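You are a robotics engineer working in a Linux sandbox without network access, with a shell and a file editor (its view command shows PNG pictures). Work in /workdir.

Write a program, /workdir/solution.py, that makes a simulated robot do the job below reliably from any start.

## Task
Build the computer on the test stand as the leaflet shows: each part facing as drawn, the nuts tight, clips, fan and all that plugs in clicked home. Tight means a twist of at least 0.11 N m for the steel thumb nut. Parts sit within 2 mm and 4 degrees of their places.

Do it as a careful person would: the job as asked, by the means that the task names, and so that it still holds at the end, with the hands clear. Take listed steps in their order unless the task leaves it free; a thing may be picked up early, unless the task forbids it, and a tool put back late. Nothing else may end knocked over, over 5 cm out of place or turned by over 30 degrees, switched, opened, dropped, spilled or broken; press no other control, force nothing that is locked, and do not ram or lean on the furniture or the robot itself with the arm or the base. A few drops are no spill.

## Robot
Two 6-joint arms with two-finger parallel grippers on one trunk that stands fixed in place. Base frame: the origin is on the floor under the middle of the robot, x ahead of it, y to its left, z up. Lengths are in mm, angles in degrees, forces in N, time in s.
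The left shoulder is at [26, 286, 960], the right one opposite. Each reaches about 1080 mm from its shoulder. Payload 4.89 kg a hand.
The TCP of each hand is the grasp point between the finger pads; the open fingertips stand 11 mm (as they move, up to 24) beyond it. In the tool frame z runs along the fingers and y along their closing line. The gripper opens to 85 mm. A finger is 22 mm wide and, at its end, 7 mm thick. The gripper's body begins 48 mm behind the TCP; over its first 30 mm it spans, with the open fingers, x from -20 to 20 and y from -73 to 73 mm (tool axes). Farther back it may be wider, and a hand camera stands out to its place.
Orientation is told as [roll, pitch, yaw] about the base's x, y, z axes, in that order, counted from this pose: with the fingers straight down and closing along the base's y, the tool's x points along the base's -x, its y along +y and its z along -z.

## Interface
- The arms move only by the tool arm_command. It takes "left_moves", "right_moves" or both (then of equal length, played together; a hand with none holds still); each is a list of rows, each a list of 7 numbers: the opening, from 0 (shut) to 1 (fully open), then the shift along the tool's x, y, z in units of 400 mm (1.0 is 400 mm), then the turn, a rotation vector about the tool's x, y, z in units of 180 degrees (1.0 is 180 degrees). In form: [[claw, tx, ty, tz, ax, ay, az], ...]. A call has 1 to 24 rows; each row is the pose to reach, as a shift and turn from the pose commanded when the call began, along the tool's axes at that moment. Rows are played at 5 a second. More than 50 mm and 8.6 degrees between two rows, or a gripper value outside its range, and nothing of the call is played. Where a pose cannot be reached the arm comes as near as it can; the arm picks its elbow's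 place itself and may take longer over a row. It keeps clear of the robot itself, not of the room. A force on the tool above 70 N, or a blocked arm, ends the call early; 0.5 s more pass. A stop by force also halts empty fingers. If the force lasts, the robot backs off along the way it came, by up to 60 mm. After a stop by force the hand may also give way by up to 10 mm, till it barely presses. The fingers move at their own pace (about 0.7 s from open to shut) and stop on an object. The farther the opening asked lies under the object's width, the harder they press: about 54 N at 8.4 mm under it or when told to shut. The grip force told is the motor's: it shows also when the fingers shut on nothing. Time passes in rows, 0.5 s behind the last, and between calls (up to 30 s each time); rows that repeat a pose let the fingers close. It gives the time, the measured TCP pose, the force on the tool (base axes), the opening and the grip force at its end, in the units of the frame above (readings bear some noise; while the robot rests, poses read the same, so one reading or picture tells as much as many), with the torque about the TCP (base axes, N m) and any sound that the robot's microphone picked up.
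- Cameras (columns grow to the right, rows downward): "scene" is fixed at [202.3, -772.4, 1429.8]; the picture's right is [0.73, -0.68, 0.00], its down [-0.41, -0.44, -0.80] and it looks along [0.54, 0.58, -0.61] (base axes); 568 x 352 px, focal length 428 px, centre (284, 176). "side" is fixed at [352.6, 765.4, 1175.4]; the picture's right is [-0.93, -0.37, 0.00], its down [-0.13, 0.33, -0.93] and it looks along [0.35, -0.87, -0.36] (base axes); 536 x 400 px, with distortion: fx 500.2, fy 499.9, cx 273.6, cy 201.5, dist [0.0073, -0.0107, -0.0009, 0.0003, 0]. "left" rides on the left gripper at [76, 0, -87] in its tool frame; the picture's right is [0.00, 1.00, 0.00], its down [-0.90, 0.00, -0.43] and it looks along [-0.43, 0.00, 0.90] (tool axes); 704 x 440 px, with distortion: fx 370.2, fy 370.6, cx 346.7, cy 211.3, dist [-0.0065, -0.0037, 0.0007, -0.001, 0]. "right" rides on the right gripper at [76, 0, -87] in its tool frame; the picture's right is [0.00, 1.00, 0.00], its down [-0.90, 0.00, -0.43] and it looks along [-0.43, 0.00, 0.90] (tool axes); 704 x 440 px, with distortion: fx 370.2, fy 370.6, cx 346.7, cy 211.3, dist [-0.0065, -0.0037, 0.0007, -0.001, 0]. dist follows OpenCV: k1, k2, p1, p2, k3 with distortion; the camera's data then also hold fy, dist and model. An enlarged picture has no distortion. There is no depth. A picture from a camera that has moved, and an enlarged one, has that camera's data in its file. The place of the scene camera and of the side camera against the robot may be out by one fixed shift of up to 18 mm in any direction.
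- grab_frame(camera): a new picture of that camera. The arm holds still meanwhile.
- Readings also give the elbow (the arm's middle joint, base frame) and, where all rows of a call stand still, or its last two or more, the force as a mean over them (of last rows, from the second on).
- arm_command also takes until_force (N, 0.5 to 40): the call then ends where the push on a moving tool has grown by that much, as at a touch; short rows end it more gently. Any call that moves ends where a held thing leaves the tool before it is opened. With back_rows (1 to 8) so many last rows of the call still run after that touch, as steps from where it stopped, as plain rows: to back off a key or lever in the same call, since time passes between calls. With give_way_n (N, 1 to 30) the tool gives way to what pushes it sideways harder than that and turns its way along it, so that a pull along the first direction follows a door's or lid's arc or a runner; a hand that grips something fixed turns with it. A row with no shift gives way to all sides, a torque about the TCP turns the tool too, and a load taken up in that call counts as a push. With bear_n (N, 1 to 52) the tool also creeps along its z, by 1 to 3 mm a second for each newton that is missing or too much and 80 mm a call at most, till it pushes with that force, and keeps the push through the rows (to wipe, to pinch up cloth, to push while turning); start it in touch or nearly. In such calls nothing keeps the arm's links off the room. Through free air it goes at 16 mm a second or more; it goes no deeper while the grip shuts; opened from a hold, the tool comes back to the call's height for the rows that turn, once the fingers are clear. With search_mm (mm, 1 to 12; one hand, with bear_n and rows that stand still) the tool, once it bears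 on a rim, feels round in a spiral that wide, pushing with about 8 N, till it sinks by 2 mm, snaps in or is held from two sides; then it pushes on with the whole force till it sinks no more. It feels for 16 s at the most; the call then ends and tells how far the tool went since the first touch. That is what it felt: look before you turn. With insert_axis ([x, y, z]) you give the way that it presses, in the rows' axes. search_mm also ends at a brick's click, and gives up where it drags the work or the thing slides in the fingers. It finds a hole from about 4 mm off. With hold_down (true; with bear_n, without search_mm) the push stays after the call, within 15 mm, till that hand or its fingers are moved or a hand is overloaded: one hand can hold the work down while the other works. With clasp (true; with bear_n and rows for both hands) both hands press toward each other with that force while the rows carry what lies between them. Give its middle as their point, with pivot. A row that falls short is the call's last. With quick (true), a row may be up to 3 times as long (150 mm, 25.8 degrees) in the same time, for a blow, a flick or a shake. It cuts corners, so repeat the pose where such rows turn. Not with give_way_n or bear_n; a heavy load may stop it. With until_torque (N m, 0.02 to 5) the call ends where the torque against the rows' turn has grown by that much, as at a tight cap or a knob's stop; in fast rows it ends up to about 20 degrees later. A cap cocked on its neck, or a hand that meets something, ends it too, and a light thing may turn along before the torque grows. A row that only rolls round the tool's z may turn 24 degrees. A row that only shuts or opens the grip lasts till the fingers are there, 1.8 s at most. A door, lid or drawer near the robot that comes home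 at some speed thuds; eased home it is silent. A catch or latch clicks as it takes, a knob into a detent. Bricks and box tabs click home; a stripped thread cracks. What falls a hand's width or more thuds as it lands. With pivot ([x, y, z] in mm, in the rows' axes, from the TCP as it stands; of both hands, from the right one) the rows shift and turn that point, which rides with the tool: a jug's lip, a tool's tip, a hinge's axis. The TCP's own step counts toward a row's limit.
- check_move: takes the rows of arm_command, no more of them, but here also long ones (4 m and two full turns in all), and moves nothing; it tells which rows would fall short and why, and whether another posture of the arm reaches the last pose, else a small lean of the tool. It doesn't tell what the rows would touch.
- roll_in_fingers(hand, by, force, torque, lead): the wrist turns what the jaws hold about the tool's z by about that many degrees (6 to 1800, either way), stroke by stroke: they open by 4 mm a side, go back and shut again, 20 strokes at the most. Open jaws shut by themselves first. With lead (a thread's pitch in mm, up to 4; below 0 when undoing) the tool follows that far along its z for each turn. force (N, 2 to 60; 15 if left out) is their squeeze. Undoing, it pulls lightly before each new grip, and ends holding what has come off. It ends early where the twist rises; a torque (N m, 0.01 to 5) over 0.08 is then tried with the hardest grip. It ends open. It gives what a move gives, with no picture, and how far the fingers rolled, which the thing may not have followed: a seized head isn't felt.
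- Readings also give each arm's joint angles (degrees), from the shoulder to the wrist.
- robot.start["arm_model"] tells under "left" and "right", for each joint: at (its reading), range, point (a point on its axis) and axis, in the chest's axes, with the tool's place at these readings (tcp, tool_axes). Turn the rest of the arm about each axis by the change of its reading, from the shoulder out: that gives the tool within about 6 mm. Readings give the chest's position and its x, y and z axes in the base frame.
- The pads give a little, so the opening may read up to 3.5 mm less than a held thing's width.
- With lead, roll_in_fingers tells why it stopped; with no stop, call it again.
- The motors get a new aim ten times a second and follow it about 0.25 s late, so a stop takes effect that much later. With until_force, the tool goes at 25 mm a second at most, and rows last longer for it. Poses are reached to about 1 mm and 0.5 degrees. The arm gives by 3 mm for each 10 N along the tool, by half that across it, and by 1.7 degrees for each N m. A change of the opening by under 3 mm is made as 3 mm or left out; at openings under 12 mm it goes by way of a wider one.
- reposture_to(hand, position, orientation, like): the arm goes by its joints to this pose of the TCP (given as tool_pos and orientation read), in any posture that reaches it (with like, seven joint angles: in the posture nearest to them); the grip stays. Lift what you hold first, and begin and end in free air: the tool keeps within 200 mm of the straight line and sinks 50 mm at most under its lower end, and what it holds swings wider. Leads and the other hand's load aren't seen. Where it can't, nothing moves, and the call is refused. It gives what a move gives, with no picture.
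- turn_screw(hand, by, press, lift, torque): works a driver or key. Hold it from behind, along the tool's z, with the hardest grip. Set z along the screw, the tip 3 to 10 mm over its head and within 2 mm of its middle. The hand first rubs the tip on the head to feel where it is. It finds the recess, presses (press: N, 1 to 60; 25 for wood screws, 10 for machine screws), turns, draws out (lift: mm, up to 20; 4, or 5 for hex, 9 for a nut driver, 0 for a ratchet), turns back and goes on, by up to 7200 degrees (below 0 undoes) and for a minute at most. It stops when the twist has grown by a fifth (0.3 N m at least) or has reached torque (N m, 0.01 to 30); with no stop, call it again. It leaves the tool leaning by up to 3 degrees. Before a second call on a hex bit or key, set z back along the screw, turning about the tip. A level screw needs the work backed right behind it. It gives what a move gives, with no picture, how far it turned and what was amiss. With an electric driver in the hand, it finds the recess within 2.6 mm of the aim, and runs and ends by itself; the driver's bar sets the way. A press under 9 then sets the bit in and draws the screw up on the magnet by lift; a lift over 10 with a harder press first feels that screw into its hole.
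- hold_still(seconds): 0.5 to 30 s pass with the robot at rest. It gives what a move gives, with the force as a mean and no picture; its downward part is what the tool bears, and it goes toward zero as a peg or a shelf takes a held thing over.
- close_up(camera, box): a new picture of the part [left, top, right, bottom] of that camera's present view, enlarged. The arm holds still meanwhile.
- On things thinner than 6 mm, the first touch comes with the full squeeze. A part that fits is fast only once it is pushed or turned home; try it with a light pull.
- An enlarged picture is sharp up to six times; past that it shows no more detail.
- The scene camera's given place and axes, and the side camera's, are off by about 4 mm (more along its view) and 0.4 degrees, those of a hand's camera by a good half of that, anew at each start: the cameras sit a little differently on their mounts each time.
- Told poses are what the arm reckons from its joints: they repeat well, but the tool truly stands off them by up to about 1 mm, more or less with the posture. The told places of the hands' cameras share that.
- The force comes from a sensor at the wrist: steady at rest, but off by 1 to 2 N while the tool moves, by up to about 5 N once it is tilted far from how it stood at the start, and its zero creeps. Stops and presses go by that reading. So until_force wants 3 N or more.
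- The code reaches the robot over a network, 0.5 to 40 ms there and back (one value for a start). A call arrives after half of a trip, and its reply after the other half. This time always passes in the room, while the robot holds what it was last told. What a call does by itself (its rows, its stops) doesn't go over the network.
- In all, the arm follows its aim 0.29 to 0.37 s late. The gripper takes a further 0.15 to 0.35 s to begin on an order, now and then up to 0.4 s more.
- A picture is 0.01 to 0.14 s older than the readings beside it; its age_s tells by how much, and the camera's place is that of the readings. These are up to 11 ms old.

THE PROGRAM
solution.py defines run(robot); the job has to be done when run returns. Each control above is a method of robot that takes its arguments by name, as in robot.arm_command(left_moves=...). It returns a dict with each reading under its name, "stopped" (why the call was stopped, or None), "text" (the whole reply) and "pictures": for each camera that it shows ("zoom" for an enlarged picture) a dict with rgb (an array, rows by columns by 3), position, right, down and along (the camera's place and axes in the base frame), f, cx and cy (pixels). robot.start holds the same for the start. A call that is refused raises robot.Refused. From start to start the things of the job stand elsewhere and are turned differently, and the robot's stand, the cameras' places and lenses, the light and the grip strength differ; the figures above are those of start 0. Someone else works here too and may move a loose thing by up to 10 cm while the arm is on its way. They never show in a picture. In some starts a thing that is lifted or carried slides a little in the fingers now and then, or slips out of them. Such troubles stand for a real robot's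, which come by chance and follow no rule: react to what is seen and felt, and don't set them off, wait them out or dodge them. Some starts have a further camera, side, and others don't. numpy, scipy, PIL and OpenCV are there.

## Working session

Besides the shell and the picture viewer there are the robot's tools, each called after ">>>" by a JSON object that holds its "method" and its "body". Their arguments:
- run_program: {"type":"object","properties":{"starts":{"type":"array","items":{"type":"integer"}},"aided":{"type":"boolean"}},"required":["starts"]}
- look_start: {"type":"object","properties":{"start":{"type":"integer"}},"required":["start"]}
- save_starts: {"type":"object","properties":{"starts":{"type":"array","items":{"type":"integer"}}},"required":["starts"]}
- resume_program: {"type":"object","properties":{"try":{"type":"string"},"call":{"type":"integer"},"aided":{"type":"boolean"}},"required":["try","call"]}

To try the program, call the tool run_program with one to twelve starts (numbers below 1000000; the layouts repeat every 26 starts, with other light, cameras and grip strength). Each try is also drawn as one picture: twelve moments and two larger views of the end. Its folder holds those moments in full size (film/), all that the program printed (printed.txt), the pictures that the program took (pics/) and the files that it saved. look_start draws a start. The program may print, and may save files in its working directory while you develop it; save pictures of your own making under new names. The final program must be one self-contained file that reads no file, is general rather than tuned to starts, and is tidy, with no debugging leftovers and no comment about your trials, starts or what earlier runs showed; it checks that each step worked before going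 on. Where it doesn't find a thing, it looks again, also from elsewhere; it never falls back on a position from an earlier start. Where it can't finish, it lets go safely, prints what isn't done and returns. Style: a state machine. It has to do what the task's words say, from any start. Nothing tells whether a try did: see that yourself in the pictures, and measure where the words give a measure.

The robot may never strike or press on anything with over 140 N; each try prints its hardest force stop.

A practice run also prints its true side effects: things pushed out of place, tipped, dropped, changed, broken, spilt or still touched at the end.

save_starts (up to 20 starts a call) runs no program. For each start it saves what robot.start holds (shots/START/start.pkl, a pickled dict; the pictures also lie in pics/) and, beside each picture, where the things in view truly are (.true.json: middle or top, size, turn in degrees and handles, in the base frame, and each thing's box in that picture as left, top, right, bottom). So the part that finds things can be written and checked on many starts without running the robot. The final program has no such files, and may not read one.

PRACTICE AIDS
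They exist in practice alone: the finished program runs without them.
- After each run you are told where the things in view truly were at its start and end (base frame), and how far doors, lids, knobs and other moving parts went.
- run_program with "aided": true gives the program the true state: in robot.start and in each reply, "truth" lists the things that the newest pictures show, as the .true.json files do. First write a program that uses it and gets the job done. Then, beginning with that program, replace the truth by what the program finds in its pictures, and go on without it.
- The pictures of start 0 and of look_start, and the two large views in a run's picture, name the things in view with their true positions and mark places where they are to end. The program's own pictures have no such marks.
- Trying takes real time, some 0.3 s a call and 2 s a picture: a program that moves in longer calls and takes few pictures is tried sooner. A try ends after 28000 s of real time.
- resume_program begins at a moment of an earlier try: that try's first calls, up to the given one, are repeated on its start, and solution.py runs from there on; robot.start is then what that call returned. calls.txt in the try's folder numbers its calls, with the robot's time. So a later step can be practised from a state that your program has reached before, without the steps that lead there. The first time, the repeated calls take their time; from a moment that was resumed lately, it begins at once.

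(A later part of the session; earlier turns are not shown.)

```bash
cd /workdir; ls; wc -l src/*; cat src/g_kinds.py
```

```text
cfg.py
exp
old
pics
runs
shots
solution.py
src
start0
tools
v
   135 src/a_geom.py
    76 src/b_kin.py
   129 src/c_solid.py
   234 src/d_models.py
   298 src/e_fit.py
    85 src/f_clear.py
   163 src/g_kinds.py
   211 src/h_detect.py
   232 src/i_scene.py
   171 src/j_arm.py
   105 src/k_travel.py
    31 src/l_calib.py
   254 src/m_plan.py
   162 src/n_crew.py
   246 src/o_hands.py
   253 src/p_job.py
  2785 total


# ----------------------------------------------------------------------------
# Kinds of things: how they lie, how they can be held, and where they go.
# ----------------------------------------------------------------------------

ROUND = 12
BITES = np.array([3.2, 4.5, 5.8, 7.2, 8.6, 10.5, 13.0, 16.0, 20.0, 25.0])
SIDE_STEPS = np.array([-34.0, -26, -19, -13, -8, -5, -2.5, 0, 2.5, 5, 8, 13, 19, 26, 34])


class Grasps:
    """Tool poses in a part's frame, each with the width held, a cost and the number of its group of likes."""

    def __init__(self, tools, widths, costs, groups):
        self.tools, self.widths, self.costs, self.groups = tools, widths, costs, groups

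    @staticmethod
    def single(tool, width):
        return Grasps(tool[None], vec(width), vec(0), np.zeros(1, int))


class Grip:
    """Two opposite faces of a part: a box, and the axis along which the fingers close on it."""

    def __init__(self, axis, xs, ys, zs, cost=0.0):
        self.index, self.spans, self.cost = "xyz".index(axis), np.array([xs, ys, zs], float), cost
        self.width = float(np.ptp(self.spans[self.index]))

    def _face_points(self):
        marks = [np.linspace(low, high, 1 if k == self.index else max(2, int((high - low) / 1.5) + 1))
                 for k, (low, high) in enumerate(self.spans)]
        points = np.array(list(itertools.product(*marks)))
        points[:, self.index] = self.spans[self.index].mean()
        return points

    def placements(self, shape, heavy):
        """Ways to lay the pads on the faces, as rows of Grasps without the group's number."""
        closing, middle, points = np.eye(3)[self.index], self.spans.mean(1), self._face_points()
        for angle in range(0, 360, 10):
            axes = frame_zy(rot(closing, angle) @ np.roll(closing, 1), closing)
            across, _, along = ((points - middle) @ axes).T
            for side in SIDE_STEPS:
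                under = np.abs(across - side) < 9.5
                if not under.any():
                    continue
                tips = along[under].min() + BITES
                touch = under & (along < tips[:, None] - 0.3)
                share = touch / touch.sum(1, keepdims=True)
                contacts = share @ points
                spread = np.sqrt(np.maximum(share @ length(points) ** 2 - length(contacts) ** 2, 0.1))
                lever = length((contacts - shape.centre) * (1 - closing))
                costs = (self.cost + 12 / BITES + 10 / spread + ((share @ across - side) / 5) ** 2
                         + lever / (8 if heavy else 25) + 0.1 * np.maximum(tips - along[under].max() - 7, 0))
                for k in np.flatnonzero((costs < 14) & (tips < along[under].max() + 12)):
                    place = middle + axes @ (side, 0, tips[k] - fingertip_reach(self.width))
                    yield pose(place, axes), costs[k], (angle, round(side / 9))

    def room(self, shape, tools):
        """Whether the hand at each tool pose touches the part nowhere but on the two faces."""
        spans = finger_spans(self.width + 5, self.width + 0.7) + body_spans(self.width + 0.7)[:3]
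        return Boxes.at(spans, tools).gaps(Boxes.at(shape.hull, np.eye(4)), 0.1) > 0


class Kind:
    """What is known of a kind of thing.

    turns is its symmetry about z; ups are the sides that usually lie up, and other_ups those that may after a fall;
    cell is the grain, in mm, at which it is searched; faint makes up for edges that hardly show;
    entry is how deep it goes into its seat.
    """

    def __init__(self, name, shape, grips=(), count=1, turns=1, ups=(EZ,), other_ups=(), cell=2, faint=1.0, entry=6.0, clicks=True):
        self.name, self.shape, self.grips, self.count, self.turns = name, shape, grips, count, turns
        self.ups, self.other_ups, self.cell, self.faint, self.entry, self.clicks = ups, other_ups, cell, faint, entry, clicks
        self.symmetries = pose(rotation=yaws(turns))

    def grasps(self):
        rows, groups = [], {}
        for number, grip in enumerate(self.grips):
            found = list(grip.placements(self.shape, heavy=self.shape.radius > 100))
            for (tool, cost, like), fits in zip(found, grip.room(self.shape, np.array([f[0] for f in found]))):
                for flip, spin in enumerate(pose(rotation=yaws(2)) if fits else ()):
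                    rows.append((tool @ spin, grip.width, cost, groups.setdefault((number, like, flip), len(groups))))
        return Grasps(*map(np.array, zip(*rows)))

    def side_up(self, placed):
        """The direction, in its own frame, that is up once the thing has settled from a pose."""
        if self.turns == ROUND and abs(placed[2, 2]) < 0.7:
            return unit(placed[2, :3] * (1, 1, 0))
        return max(self.ups + self.other_ups + (-EZ,) * (self.turns == ROUND), key=lambda side: placed[2, :3] @ side)

    def equals(self, placed):
        """All poses that mean the same; a round thing is first rolled so that its y axis is level."""
        if self.turns == ROUND and abs(placed[2, 2]) < 0.97:
            placed = pose(placed[:3, 3], frame_zy(placed[:3, 2], np.cross(EZ, placed[:3, 2])))
        if self is NUT and placed[2, 2] < 0.5:
            flipped = placed @ pose(2 * self.shape.centre, rot(EY, 180))
            return np.concatenate([side @ self.symmetries for side in (placed, flipped) if side[2, 2] > -0.5])
        return placed @ self.symmetries


def card_kind(name, shape, plug, thickness_grips):
    ends, top = (shape.low[0], shape.high[0]), shape.high[2] - 0.2
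    grips = thickness_grips + [Grip("z", square(plug), square(2), (0, top), 1.5)]
    if ends[1] - ends[0] < 78:
        grips.append(Grip("x", ends, square(2), (6.1, top), 0.5))
    return Kind(name, shape, grips, ups=(EY, EZ), other_ups=(-EY,))


BOARD = Kind("mainboard", board_shape(), [Grip(axis, about(25, 22.1), about(-13, 22), (3, 17.2)) for axis in "xy"],
             cell=4, entry=10.1, clicks=False)
NUT = Kind("thumb nut", nut_shape(), [Grip("y", square(3), square(16), (0, 10)), Grip("z", square(12), square(12), (0, 10), 4)],
           count=4, turns=ROUND, other_ups=(EX,), cell=1, entry=7.7, clicks=False)
PROCESSOR = Kind("processor", processor_shape(), [Grip("x", square(37.5), square(33), (0, 4.6)),
                                                  Grip("y", square(33), square(37.5), (0, 4.6))],
                 other_ups=(-EZ,), faint=1.7, entry=3.5, clicks=False)
STICK = Kind("storage stick", stick_shape(), [Grip("y", square(80), square(22.1), (0, 9.7))],
             other_ups=(-EZ, EY, -EY), entry=3.6)
COOLER = Kind("cooler", cooler_shape(), [Grip("y", square(58), square(58.1), (3, 32)),
                                         Grip("x", square(58.1), square(58), (6.7, 32), 0.5)],
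              turns=2, other_ups=(-EZ, EY), entry=16.0, clicks=False)
CLIP = Kind("cooler clip", clip_shape(), [Grip("y", square(1), square(13), (0, 33)), Grip("z", square(8), square(8), (0, 34), 3)],
            count=2, turns=ROUND, ups=(EX,), other_ups=(EZ, -EZ), entry=12.9)
FAN = Kind("fan", fan_shape(), [Grip("y", square(50), square(50.1), (0, 15))], turns=4, other_ups=(-EZ, EX), entry=4.1)
MEMORY = Kind("memory module", memory_shape(), [Grip("x", square(6.35), square(133), (5.9, 31)),
                                                Grip("z", square(2), square(133), (0, 31), 3)],
              count=2, other_ups=(EX, -EX), faint=2.0, entry=15.5)
POWER = Kind("power module", power_shape(), [Grip("y", (-4, 2), square(52.2), (6.1, 38)),
                                             Grip("x", (-3.1, 4.95), square(44), (15, 35)),
                                             Grip("z", (-3.1, -1.1), square(50), (0, 38), 2)],
             ups=(EX,), other_ups=(-EX, EZ))
NETWORK = card_kind("network card", network_shape(), 26, [Grip("y", (-33, 35), square(2), (33.6, 43.5)),
                                                          Grip("y", (-14, 35), (-2.6, 1), (10, 43.5), 1.5)])
GRAPHICS = card_kind("graphics card", graphics_shape(), 80, [Grip("y", (-55, 56), (-5.1, 1), (10, 53.2)),
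                                                             Grip("y", (-13, 29), (-12, 1), (10, 51.6))])
DIAGNOSTIC = card_kind("diagnostic card", diagnostic_shape(), 40, [Grip("y", (-33, -1), square(2), (10, 39.5)),
                                                                   Grip("y", (0, 26), (-5, 1), (17.7, 35.4))])
BEEPER = Kind("beeper", beeper_shape(), [Grip("y", square(1), square(12.5), (6.1, 17.4)),
                                         Grip("z", square(4), square(4), (0, 17.4), 3)],
              turns=ROUND, ups=(EX,), other_ups=(EZ, -EZ), cell=1)
CELL = Kind("coin cell", cell_shape(), [Grip("y", square(16), square(4.4), (11, 29)),
                                        Grip("x", square(20.8), square(4), (16, 23.4), 2)],
            other_ups=(EY, -EY), cell=1, faint=1.4)

STAND = Kind("test stand", stand_shape(), cell=4)
RACK = Kind("rack", rack_shape(), cell=4)
BLOCK = Kind("block", block_shape(), cell=4)
REST = Kind("board rest", rest_shape(), turns=2, cell=4)
PEDESTAL = Kind("pedestal", pedestal_shape(), turns=4)
LEAFLET = Kind("leaflet", leaflet_shape())

FIXTURES = [RACK, BLOCK, REST]
PARTS = [BOARD, GRAPHICS, NETWORK, DIAGNOSTIC, COOLER, FAN, MEMORY, POWER, STICK, PROCESSOR, CLIP, CELL, BEEPER, NUT]
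LEAFLET_BY_STAND = pose((-5, 122, 0), rot(EX, 59.6))

# The leaflet's steps, each with its seat: the mainboard's in the stand's frame, all others in the board's.
STEPS = [(kind, pose((*place, height))) for kind, places, height in (
    (BOARD, [(0, 0)], 18 + BOARD_THICKNESS), (NUT, BOARD_HOLES, 0.0), (PROCESSOR, [PROCESSOR_AT], 3.9), (STICK, [STICK_AT], 1.8),
    (COOLER, [PROCESSOR_AT], 8.95), (CLIP, STUDS_AT, 15.05), (FAN, [PROCESSOR_AT], 41.0), (MEMORY, MEMORY_AT, 0.6),
    (POWER, [POWER_AT], 0.6), (NETWORK, [NETWORK_AT], 0.6), (GRAPHICS, [GRAPHICS_AT], 0.6), (DIAGNOSTIC, [DIAGNOSTIC_AT], 0.6),
    (BEEPER, [BEEPER_AT], 0.6), (CELL, [CELL_AT], 0.8)) for place in places]
```

```bash
cd /workdir; cat src/o_hands.py
```

```text
# ----------------------------------------------------------------------------
# Handling: picking up, laying down, passing over, fitting, pressing and tightening.
# ----------------------------------------------------------------------------

TOUCH = 4.0
THREAD_START = 4.3
THREAD_TURN = 2150.0
NUT_OPENING = NUT_WIDTH + 5
SNUG, TIGHT = 0.12, 0.3


class Crew(Lookout):
    """Handles the parts.  Each skill checks its outcome and raises Trouble where that is wrong."""

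    @property
    def holder(self):
        return next((arm for arm in self.arms if arm.grasp), None)

    def widest(self, tool, grasp, margins=(14, 10, 7)):
        """The widest useful opening for which there is room round a grasp and on the way to it."""
        tools = backed(tool, vec(0, 8, 18, 30)[:, None])
        obstacles = Boxes.joined([self.scene.obstacles([grasp.thing]), Boxes.at(grasp.thing.kind.shape.hull, tool @ grasp.hold)])
        roomy = (margin for margin in margins if Boxes.at(finger_spans(grasp.width + margin), tools, 0).gaps(obstacles, 1)[0] > 0.8)
        return min(grasp.width + next(roomy, 4.5), FULL_OPENING)

    def _close_in(self, arm, tool, width):
        """Feel the way from before a thing to its grasp and shut the fingers; they draw back again if that fails."""
        opening = arm.asked
        arm.settle(backed(tool, APPROACH - 10))
        short = 0.0
        if arm.feel(tool, 6):
            short = (tool[:3, 3] - arm.pose[:3, 3]) @ tool[:3, 2]
            arm.follow([backed(arm.pose, 0.8)] * 2)
        if short < 2.5:
            arm.set_opening(0)
            if arm.grips(width):
                return
        arm.let_go(opening)
        raise Trouble("the fingers met something on their way" if short >= 2.5 else "the fingers did not shut on the part as planned")

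    def pick(self, way):
        arm, grasp, thing = way.arm, way.grasp, way.grasp.thing
        kind, placed = thing.kind, way.tool @ grasp.hold
        trust = 0.7 ** len(thing.failed_grasps)
        thing.failed_grasps.append(way.tool)
        self.travel(arm, backed(way.tool, APPROACH), self.widest(way.tool, grasp))
        views, others = [arm.look(thing.centre, kind.shape.radius + 14)], self.scene.occluders(kind, placed, thing)
        fit = fit_shape(kind.shape, placed, views, 2.5, (placed, stiffness(0.8, 0.8)), others)
        if fit.count > 25 and judge(kind, fit.pose, views, others) < 0.45 * trust * min(thing.score, 0.8):
            raise Trouble(f"the {kind.name} is no longer where it was")
        self._close_in(arm, fit.pose @ inverse(grasp.hold), grasp.width)
        arm.grasp, thing.held, thing.pose = grasp, True, fit.pose
        arm.draw_back(EZ, 35)
        if not arm.grips(grasp.width):
            raise Trouble(f"the {kind.name} did not come along")
        thing.failed_grasps.pop()

    def still_holds(self, arm):
        """Whether a hand has its thing; the opening tells, but for thin things, which have to be seen."""
        grasp, kind = arm.grasp, arm.grasp.thing.kind
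        if arm.opening > 1.5 or grasp.width > 7:
            return arm.opening > 1.5
        views = [arm.look(apply(arm.held_pose, kind.shape.centre), kind.shape.radius + 10)]
        return self._fit_held(arm.pose, grasp, views, ())[0] > POSSIBLE

    def put_down(self, way):
        arm, thing = way.arm, way.grasp.thing
        self.travel(arm, shifted(way.tool, 18 * EZ))
        if arm.feel(shifted(way.tool, -8 * EZ), TOUCH):
            arm.follow([shifted(arm.pose, 0.7 * EZ)] * 2)
        thing.failed_grasps = []
        arm.let_go(self.widest(arm.pose, way.grasp))

    @staticmethod
    def _fit_held(tool, grasp, views, others):
        """Fit a held thing to views, nearby first and then as if it had slid.  Gives (score, pose)."""
        kind, start = grasp.thing.kind, tool @ grasp.hold
        results = []
        for reach, shift, turn in ((3, (1.5, 0.5, 1.5), (1.5, 3, 1.5)), (10, (6, 0.7, 6), (3, 12, 3))):
            placed = fit_shape(kind.shape, start, views, reach, (start, stiffness(shift, turn, tool)), others, budget=350).pose
            results.append((judge(kind, placed, views, others) * (0.93 if results else 1), placed))
            if results[0][0] > 0.7:
                break
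        return max(results, key=lambda result: result[0])

    def pass_over(self, way):
        """Bring a held thing to a meeting place, where the other hand takes it."""
        taker, giver, thing = way.arm, self.other(way.arm), way.grasp.thing
        shape, giving = thing.kind.shape, giver.grasp
        self.travel(giver, way.tool @ way.grasp.hold @ inverse(giving.hold))
        self.travel(taker, backed(way.tool, APPROACH + 10), self.widest(way.tool, way.grasp))
        views = [arm.look(apply(giver.held_pose, shape.centre), shape.radius + 14) for arm in (taker, giver)]
        views[0].blockers += giver.hand()
        score, placed = self._fit_held(giver.pose, giving, views, ())
        if score < POSSIBLE:
            raise Trouble(f"the {thing.kind.name} is not in the hand as it should be")
        shift, turn = distance(placed, giver.held_pose)
        giving.hold = inverse(giver.pose) @ placed
        if shift > 5 or turn > 7:
            raise Trouble(f"the {thing.kind.name} has slid in the fingers")
        placed = fit_shape(shape, placed, views[:1], 2, (placed, stiffness(0.8, 0.5))).pose
        self._close_in(taker, placed @ inverse(way.grasp.hold), way.grasp.width)
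        giver.grasp, taker.grasp = None, way.grasp
        giver.let_go(self.widest(giver.pose, giving))
        if not taker.grips(way.grasp.width):
            raise Trouble(f"the {thing.kind.name} was lost between the hands")

    def _measure(self, arm, base, seat):
        """See a held part over its seat with both cameras and correct its hold.  Gives the seat as this arm reckons it."""
        grasp, kind, watcher = arm.grasp, arm.grasp.thing.kind, self.other(arm)
        point = (seat[:3, 3] + apply(arm.held_pose, kind.shape.centre)) / 2
        half = max(48, 0.9 * kind.shape.radius)
        views = [arm.look(point, half)]
        held = [(kind.shape, arm.held_pose)]
        targets = np.vstack([apply(arm.held_pose, kind.shape.corners[::2] * 0.8), seat[:3, 3] + kind.entry * EZ])
        own_side, near_side = heading(views[0].position - point), heading(watcher.kinematics.base - point)
        sides = sorted((own_side + 90, own_side - 90), key=lambda side: abs(wrap(side - near_side)))
        for side in [near_side - 40, near_side + 40] if kind is BOARD else [near_side + np.clip(wrap(sides[0] - near_side), -50, 50)]:
            view = self.observe(watcher, point, half, (52, side, 200 + kind.shape.radius), targets)
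            if view:
                view.blockers += arm.hand()
                views.append(view)
        self.park(watcher)
        corrections = [self.register(view, base, seat[:3, 3], held) for view in views]
        tool, others = corrections[0] @ arm.pose, self.scene.occluders(kind, arm.held_pose)
        score, placed = self._fit_held(tool, grasp, views, others)
        if score < POSSIBLE:
            raise Trouble(f"the {kind.name} is not in the hand as it should be")
        rivals = [(judge(kind, rival, views, others), rival) for rival in look_alikes(kind, placed)]
        placed = max([(1.2 * score, placed)] + rivals, key=lambda result: result[0])[1]
        grasp.hold = inverse(tool) @ placed
        return inverse(corrections[0]) @ seat

    @staticmethod
    def _bear(arm, goal, point, forces, most_left):
        """Push down on a point with growing forces till a click, or till it stays too high.  Gives the height left."""
        snaps, left = arm.snaps, arm.pose[2, 3] - goal[2, 3]
        for force in forces:
            before = left
            arm.follow([arm.bearing(shifted(goal, left * EZ), point + left * EZ, -force * EZ)] * 3)
            left = arm.pose[2, 3] - goal[2, 3]
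            if arm.snaps > snaps or (left > most_left and left > before - 0.8):
                break
        arm.follow([shifted(goal, left * EZ)] * 2)
        return left

    def insert(self, way, base, seat, offset):
        """Bring a held part into its seat, with an offset to the aim, and let it go.  Tells whether it clicked."""
        arm, grasp, kind = way.arm, way.grasp, way.grasp.thing.kind
        self.travel(arm, shifted(way.tool, (kind.entry + HOVER + 6) * EZ))
        expected, seat = grasp.hold, way.tool @ grasp.hold
        seat = self._measure(arm, base, seat)
        shift, turn = distance(expected, grasp.hold)
        if turn > 12 or ((shift > 2.5 or turn > 4) and not self.planner.way_in(arm, grasp, seat)):
            raise Trouble(f"the {kind.name} has slid in the fingers")
        if kind.turns == ROUND:
            seat = pose(seat[:3, 3], rot_between(arm.held_pose[:3, 2], seat[:3, 2]) @ arm.held_pose[:3, :3])
        goal = shifted(seat, offset + THREAD_START * (kind is NUT) * EZ) @ inverse(grasp.hold)
        hover = shifted(seat @ inverse(grasp.hold), offset + (kind.entry + 3) * EZ)
        arm.settle(hover)
        snaps = arm.snaps
        arm.feel(shifted(goal, -4 * EZ), TOUCH, 3)
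        left = arm.pose[2, 3] - goal[2, 3]
        if kind.clicks and arm.snaps == snaps:
            left = self._bear(arm, goal, seat[:3, 3], (10, 12, 18, 24, 30, 36), 2.8)
        elif left > 0.9:
            left = self._bear(arm, goal, seat[:3, 3], (9, 9), 1.2)
        else:
            arm.follow([arm.pose] * 2)
        if arm.snaps == snaps and left > (2.8 if kind.clicks else 1.7):
            raise Trouble(f"the {kind.name} stands {left:.1f} mm over its seat")
        arm.let_go(self.widest(arm.pose, grasp, (10, 7)))
        return arm.snaps > snaps

    def seat_error(self, thing, base, arm=None):
        """How a part stands off its seat: (sideways, height, turn); seen from where an arm is, or else from two sides."""
        kind, seat = thing.kind, thing.pose
        views = [arm.look(thing.centre, max(48, 0.9 * kind.shape.radius))] if arm else self.close_views(thing)
        for view in views:
            self.register(view, base, seat[:3, 3])
        others = self.scene.occluders(kind, seat, thing)
        prior = seat, stiffness((0.5, 0.5, 3) if arm else 3, (2, 2, 1.5) if arm else 5)
        placed = fit_shape(kind.shape, seat, views, 5, prior, others).pose
        if judge(kind, placed, views, others) < 0.3:
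            return np.inf, np.inf, np.inf
        shift = placed[:3, 3] - seat[:3, 3]
        return length(shift[:2]), shift[2], angle_between(placed[:3, 2], seat[:3, 2]) if kind.turns == ROUND else distance(placed, seat)[1]

    def _come_over(self, arm, tool, opening, thing, base):
        """Bring a hand over a fitted part.  Gives what has to be done to poses there for this arm's reckoning."""
        self.travel(arm, shifted(tool, 14 * EZ), opening)
        return inverse(self.register(arm.look(thing.centre, 55), base, thing.pose[:3, 3]))

    def press(self, thing, base):
        """Press a part home with shut fingertips.  Tells whether it clicked."""
        way = self.planner.way_to_press(thing)
        if not way:
            raise Trouble(f"no fingertip gets at the {thing.kind.name}")
        arm, snaps = way.arm, way.arm.snaps
        correction = self._come_over(arm, way.tool, 0, thing, base)
        goal = correction @ way.tool
        arm.settle(shifted(goal, 9 * EZ))
        if arm.feel(shifted(goal, -5 * EZ), TOUCH, 3) and arm.snaps == snaps:
            top = apply(correction @ thing.pose, EZ * thing.kind.shape.high[2])
            self._bear(arm, goal, top, (14, 24, 34, 42, 49, 55) if thing.kind.clicks else (10, 14), 6)
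        arm.draw_back(EZ, 20)
        return arm.snaps > snaps

    def tighten(self, nut, base):
        """Turn a nut down its stud, stroke by stroke, until it withstands a firm twist.  Gives the arm that did it."""
        cost, tool, stroke, arm = min(((*self.planner.strokes(arm, nut), arm) for arm in self.arms), key=lambda arc: arc[0])
        if not np.isfinite(cost):
            raise Trouble("no hand can turn the nut")
        centre = apply(self._come_over(arm, tool, NUT_OPENING, nut, base), nut.pose[:3, 3])
        tool = shifted(tool, centre - nut.pose[:3, 3])
        step = 22.5 if angle_between(tool[:3, 2], -EZ) < 0.1 else 7.5

        def arc(start, end, step):
            angles = np.linspace(start, end, math.ceil(abs(end - start) / step) + 1)
            return [turned(tool, EZ, -angle, centre) for angle in angles]

        def grip_anew(opening):
            angle = (heading(tool[:3, 1]) - heading(arm.aim[:3, 1]) + 45) % 360 - 45
            back = [arm.aim] + arc(angle, 0, step)
            arm.follow(back + [tool] * 3, [NUT_OPENING] * (len(back) + 1) + [opening] * 2)
            if not arm.grips(NUT_WIDTH - 1):
                raise Trouble("the nut is not on its stud")
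            if max(distance(arm.pose, arm.aim)) > 2:
                arm.aim = arm.pose

        arm.settle(shifted(tool, 14 * EZ))
        try:
            if arm.feel(tool, 6) and arm.pose[2, 3] > tool[2, 3] + 2.5:
                raise Trouble("the fingers met something beside the nut")
            for _ in range(math.ceil(1.4 * THREAD_TURN / stroke)):
                grip_anew(NUT_WIDTH - 3.5)
                if arm.play(arc(0, stroke, step), until_torque=SNUG):
                    grip_anew(0)
                    if arm.play(arc(0, min(stroke, 60), 3), until_torque=TIGHT):
                        return arm
            raise Trouble("the nut does not get tight")
        finally:
            arm.aim = arm.pose
            arm.let_go(NUT_OPENING)
```

```bash
cd /workdir; cat src/j_arm.py src/k_travel.py src/l_calib.py
```

```text
# ----------------------------------------------------------------------------
# One arm with its hand and camera.
# ----------------------------------------------------------------------------

FULL_OPENING = 85.0
JOINT_MARGIN = 3.0
ROWS_A_CALL = 24
APPROACH = 40.0


class Trouble(Exception):
    """A step did not work; the state machine looks again and tries anew."""


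def camera_pose(picture):
    axes = np.column_stack([picture["right"], picture["down"], picture["along"]])
    return pose(picture["position"], Rotation.from_matrix(axes).as_matrix())


class Grasp:
    """How a hand holds a thing: the thing's pose in the tool's frame, and the width between the pads."""

    def __init__(self, thing, hold, width):
        self.thing, self.hold, self.width = thing, hold, width


class Arm:
    """Keeps the commanded pose (aim), the last readings, the camera's calibration and the hand's grasp."""

    def __init__(self, robot, name):
        start = robot.start
        self.robot, self.name = robot, name
        self.kinematics = Kinematics(start["arm_model"][name], pose(start["chest position"], np.array(start["chest axes"]).T))
        self._read(start)
        self.aim, self.asked = self.pose, min(self.opening, FULL_OPENING)
        picture = start["pictures"][name]
        self.told_mount = self.mount = inverse(self.pose) @ camera_pose(picture)
        self.focal, self.centre = picture["f"], vec(picture["cx"], picture["cy"])
        self.size = vec(*picture["rgb"].shape[1::-1])
        self.gain = np.ones(3, np.float32)
        self.grasp = None
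        self.snaps = 0

    def _read(self, reply):
        angles = Rotation.from_euler("xyz", reply[self.name + "_orientation"], degrees=True)
        self.pose = pose(reply[self.name + "_tool_pos"], angles.as_matrix() @ FINGERS_DOWN)
        self.force = vec(*reply[self.name + "_ft_force"])
        self.opening = reply[self.name + "_opening"]

    @property
    def posture(self):
        return self.kinematics.solve(self.aim)

    @property
    def held_pose(self):
        return self.pose @ self.grasp.hold

    def reaches(self, tools):
        return self.kinematics.ease(tools) >= JOINT_MARGIN

    def boxes(self, postures, opening, grasp=None):
        """Boxes round arm, hand and what a grasp holds, tagged by posture."""
        postures = np.reshape(postures, (-1, 6))
        tools = self.kinematics.forward(postures)
        groups = [link_boxes(self.kinematics, postures), Boxes.at(finger_spans(opening) + body_spans(opening), tools)]
        return Boxes.joined(groups + ([Boxes.at(grasp.thing.kind.shape.hull, tools @ grasp.hold)] if grasp else []))

    def fingers(self):
        """The fingers as they stand, as bodies that may hide things."""
        return [(pad_shape(self.opening), self.pose), (finger_shape(self.opening), self.pose)]

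    def hand(self):
        """The same with knuckles and palm, as the other camera sees them."""
        return self.fingers() + [(Shape([box(*spans, FINGER_GREY) for spans in body_spans(self.opening)[:3]]), self.pose)]

    def play(self, poses, openings=None, **options):
        """Go through poses, one a row, with one opening for all or one for each.  Gives the reason of a stop."""
        openings = np.clip(np.broadcast_to(self.asked if openings is None else openings, len(poses)), 0, FULL_OPENING)
        for first in range(0, len(poses), ROWS_A_CALL):
            piece = slice(first, first + ROWS_A_CALL)
            steps = inverse(self.aim) @ np.array(poses[piece])
            turns = Rotation.from_matrix(steps[:, :3, :3]).as_rotvec(degrees=True)
            rows = np.column_stack([openings[piece] / FULL_OPENING, steps[:, :3, 3] / 400, turns / 180])
            reply = self.robot.arm_command(**{self.name + "_moves": rows.tolist()}, **options)
            self._read(reply)
            self.asked = float(openings[piece][-1])
            self.snaps += "snap" in reply["text"] or "click" in reply["text"]
            if reply["stopped"]:
                self.aim = self.pose
                return reply["stopped"]
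            last = poses[piece][-1]
            self.aim = pose(last[:3, 3], rot_from_vector(rot_vector(last)))
        return None

    def follow(self, poses, openings=None):
        """Go through poses where nothing should stop the arm."""
        stop = self.play(poses, openings)
        if stop:
            raise Trouble(f"the {self.name} arm was stopped: {stop}")

    def arrive(self, poses, openings=None):
        """Go through poses in free air and come to rest at the last."""
        openings = np.broadcast_to(self.asked if openings is None else openings, len(poses))
        self.follow(list(poses) + [poses[-1]] * 2, np.r_[openings, openings[-1], openings[-1]])
        shift, turn = distance(self.pose, self.aim)
        if shift > 0.75 or turn > 0.45:
            self.aim = self.pose
        if shift > 6 or turn > 4:
            raise Trouble(f"the {self.name} arm fell short")

    def go(self, goal, step=15.0, opening=None):
        """Go straight to a pose."""
        self.arrive(line_of_poses(self.aim, goal, step, 6), opening)

    def settle(self, goal):
        """Go straight to a pose, as exactly as the arm's steps allow."""
        for _ in range(3):
            self.go(goal, 10)
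            if self.aim is not self.pose:
                break

    def feel(self, goal, force, step=4.0):
        """Go straight toward a pose until the push has grown by a force.  Tells whether it touched."""
        return self.play(line_of_poses(self.aim, goal, step, 2) + [goal], until_force=force) is not None

    def set_opening(self, opening):
        self.follow([self.aim] * 4, opening)

    def grips(self, width):
        """Whether the fingers stand as they would on a thing of that width."""
        return width - 5 < self.opening < width + 2.5

    def let_go(self, opening):
        """Open the fingers and draw them back."""
        if self.grasp:
            thing = self.grasp.thing
            thing.pose, thing.held, thing.exact, self.grasp = self.held_pose, False, False, None
        self.set_opening(opening)
        self.draw_back(-self.aim[:3, 2], APPROACH)

    def draw_back(self, way, most):
        """Go along a direction by up to so many mm, as far as the arm reaches."""
        steps = shifted(self.aim, way * np.arange(1.0, most + 1)[:, None])
        reached = np.logical_and.accumulate(self.kinematics.ease(steps) > 1)
        if reached.any():
            goal = steps[reached][-1]
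            first = blend(self.aim, goal, 0.1)
            self.follow([first] + line_of_poses(first, goal, 8, 6) + [goal] * 2)

    def bearing(self, tool, point, force):
        """The aim with which the arm, giving as it does, stays at a pose while it bears on a point with a force."""
        along = tool[:3, 2]
        torque = np.cross(point - tool[:3, 3], force) / 1000
        return pose(tool[:3, 3] + 0.15 * (force + along * (force @ along)), rot_from_vector(1.7 * torque) @ tool[:3, :3])

    def look(self, point=None, half=None):
        """An undistorted picture: the whole view, or enlarged to about half (mm) above and below a point."""
        low, extent = vec(0, 0), self.size
        if half is not None:
            local = apply(inverse(self.pose @ self.mount), point)
            depth = max(local[2], 30.0)
            extent = self.size * float(np.clip(2 * self.focal * half / depth / self.size[1], 1 / 6, 1))
            low = np.clip(self.centre + self.focal * local[:2] / depth - extent / 2, 0, self.size - extent)
        corners = [int(round(v)) for v in (*low, *(low + extent))]
        picture = self.robot.close_up(camera=self.name, box=corners)["pictures"]["zoom"]
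        self.pose = camera_pose(picture) @ inverse(self.told_mount)
        view = View(picture["rgb"], picture["f"], (picture["cx"], picture["cy"]), self.pose @ self.mount, self.gain)
        view.tool, view.blockers = self.pose, self.fingers()
        return view


# ----------------------------------------------------------------------------
# Travel through free air.
# ----------------------------------------------------------------------------

TRAVEL_GAP = 12.0
CRUISE_HEIGHT = 62.0
HOME_SWING = -20.0

# Routes to try: the height over the cruise's, how far the hand backs off at either end, and whether it goes by its home.
ROUTES = ([(height, (0, 0), False) for height in (0, 18, 36, 60, 100)]
          + [(height, retreats, False) for height in (18, 100) for retreats in ((0, 70), (70, 0), (70, 70), (150, 0), (0, 150))]
          + [(height, retreats, by_home) for by_home in (False, True) for height in (160, 250, 60) for retreats in ((0, 0), (70, 70))])


def home_posture(swing=HOME_SWING):
    """Drawn back and high, with the camera on the bench; swing turns the arm inward."""
    return vec(swing, -20, 100, 92, 90, 0)


def postures_between(kinematics, start, goal, step=40.0):
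    """Postures from start (left out) to goal, so close together that each is one row."""
    count = max(1, math.ceil(np.abs(goal - start).max() / 12))
    while True:
        postures = np.linspace(start, goal, count + 1)
        tools = kinematics.forward(postures)
        shifts, turns = distance(tools[:-1], tools[1:])
        excess = max(shifts.max() / step, turns.max() / 8)
        if excess <= 1:
            return postures[1:]
        count = math.ceil(count * excess)


def climb(arm, tool, retreat, height):
    """Postures from a tool pose back along the fingers, then upward and as near the shoulder as reach demands; or None."""
    back = unit((arm.kinematics.base - tool[:3, 3]) * (1, 1, 0))
    first = backed(tool, np.linspace(0, retreat, math.ceil(retreat / 25) + 1)[:, None])
    height = max(height - (first[-1, 2, 3] - tool[2, 3]), 0)
    shares = np.linspace(0, 1, math.ceil(height / 25) + 1)[1:, None]
    for pull in (0, 0.2, 0.5, 1.0):
        postures = arm.kinematics.solve(np.concatenate([first, shifted(first[-1], height * (shares * EZ + shares ** 2 * pull * back))]))
        if np.all(arm.kinematics.margin(postures[1:]) > 1):
            return postures
    return None


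def find_route(arm, goal, opening, obstacles, level):
    """The lowest clear route to a tool pose, as rows of tool poses, or None.

    But for short hops the hand first rises over all that may lie unseen on the bench.
    """
    kinematics, tools = arm.kinematics, np.array([arm.aim, goal])
    ends = kinematics.solve(tools)
    if np.isnan(ends).any() or kinematics.margin(ends[1]) < 1:
        return None
    boxes = arm.boxes(ends, opening, arm.grasp)
    end_gaps = boxes.gaps(obstacles, TRAVEL_GAP)
    if end_gaps[1] < 0.3:
        return None
    lowest = np.array([(boxes.centres - boxes.extents)[boxes.tags == k, 2].min() for k in (0, 1)]) - level
    shift, turn = distance(*tools)
    home = home_posture(ends[:, 0].mean()) + vec(0, 12, 0, 0, 0, ends[:, 5].mean())
    tried = set()
    for cruise, retreats, by_home in [(-np.inf, (0, 0), False)] * int(shift < 70 and turn < 20) + ROUTES:
        heights = np.maximum(CRUISE_HEIGHT + cruise - lowest, 0)
        if (*heights, retreats, by_home) in tried:
            continue
        tried.add((*heights, retreats, by_home))
        up, down = (climb(arm, *end) for end in zip(tools, retreats, heights))
        if up is None or down is None:
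            continue
        stops = [up[-1]] + [home] * by_home + [down[-1]]
        across = [postures_between(kinematics, a, b) for a, b in zip(stops, stops[1:])]
        path = np.vstack([up, up[-1:], *across, down[::-1]])
        fine = np.vstack([path, (path[1:] + path[:-1]) / 2])
        rows = kinematics.forward(fine)
        needed = np.min([gap - 1 + 0.2 * np.maximum(distance(rows, tool)[0] - 50, 0) for gap, tool in zip(end_gaps, tools)], axis=0)
        shifts, turns = distance(rows[:len(path) - 1], rows[1:len(path)])
        if shifts.max() < 49 and turns.max() < 8.5 and np.all(
                arm.boxes(fine, opening, arm.grasp).gaps(obstacles, TRAVEL_GAP) >= np.minimum(needed, TRAVEL_GAP)):
            return list(rows[1:len(path)])
    return None


def sight_lines(eye, points):
    """Thin boxes from an eye to just short of each point, tagged by point."""
    spans = np.asarray(points) - eye
    halves = np.column_stack([np.full((len(spans), 2), 0.5), length(spans) / 2 - 3])
    return Boxes(eye + unit(spans) * halves[:, 2:], frame_zy(spans, vec(0.6, 0.8, 0)), halves, np.arange(len(spans)))


def eye_at(point, tilt, azimuth, range_mm):
    return point + range_mm * (EZ * math.cos(math.radians(tilt)) + direction(azimuth) * math.sin(math.radians(tilt)))


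def viewpoints(arm, eye, point):
    """Tool poses with the camera at an eye and a point just above its fingers in the picture, the handiest first."""
    cameras = pose(eye, frame_zy(point - eye, direction(np.arange(0, 360, 15)) + 1e-3 * EZ) @ rot(EX, -7))
    tools = cameras @ inverse(arm.mount)
    postures = arm.kinematics.solve(tools)
    costs = (0.3 * np.abs(postures - arm.posture).max(1) + np.abs(postures[:, 4] - 90) + 0.2 * np.abs(postures[:, 5])
             + angle_between(tools[:, :3, 2], -EZ))
    usable = np.flatnonzero(arm.kinematics.margin(postures) >= JOINT_MARGIN)
    return tools[usable[np.argsort(costs[usable])]]


# ----------------------------------------------------------------------------
# Calibrating a hand's camera.
# ----------------------------------------------------------------------------

def calibrate(arm, pad_views, stand_views, stand, reaches):
    """Find the camera's true mount from pictures of the own finger pads and of the stand.  Gives the stand's pose."""
    shape = stand_shape()
    loose = np.r_[[4.0] * 3, [0.5] * 3, [20.0] * 3, 0.05, 0.05, 5.0]
    for reach in reaches:
        terms = []
        for view in pad_views + stand_views:
            view.camera = view.tool @ arm.mount
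            if view in stand_views:
                samples = EdgeSamples(shape, stand, view, reach)
            else:
                bare = View(view.rgb, view.focal, view.centre, view.camera, view.gain)
                samples = EdgeSamples(*view.blockers[0], bare, reach / 2, view.blockers[1:])
            if samples.count > 3:
                of_camera = -samples.jacobian(view.position) @ np.kron(np.eye(2), view.camera[:3, :3])
                terms.append((samples, np.hstack([of_camera, samples.jacobian(stand[:3, 3]) * (view in stand_views)])))
        so_far = inverse(arm.told_mount) @ arm.mount
        lean = rot_vector(rot_between(EZ, stand[:3, 2]))
        bias = -np.r_[so_far[:3, 3], rot_vector(so_far), 0, 0, 0, lean] / loose ** 2
        change, _ = anneal(terms, np.diag(loose ** -2.0), bias, 0.6 * reach)
        arm.mount = arm.mount @ pose(change[:3], rot_from_vector(change[3:6]))
        stand = moved(stand, change[6:], stand[:3, 3])
    for view in pad_views + stand_views:
        view.camera = view.tool @ arm.mount
    return stand
```

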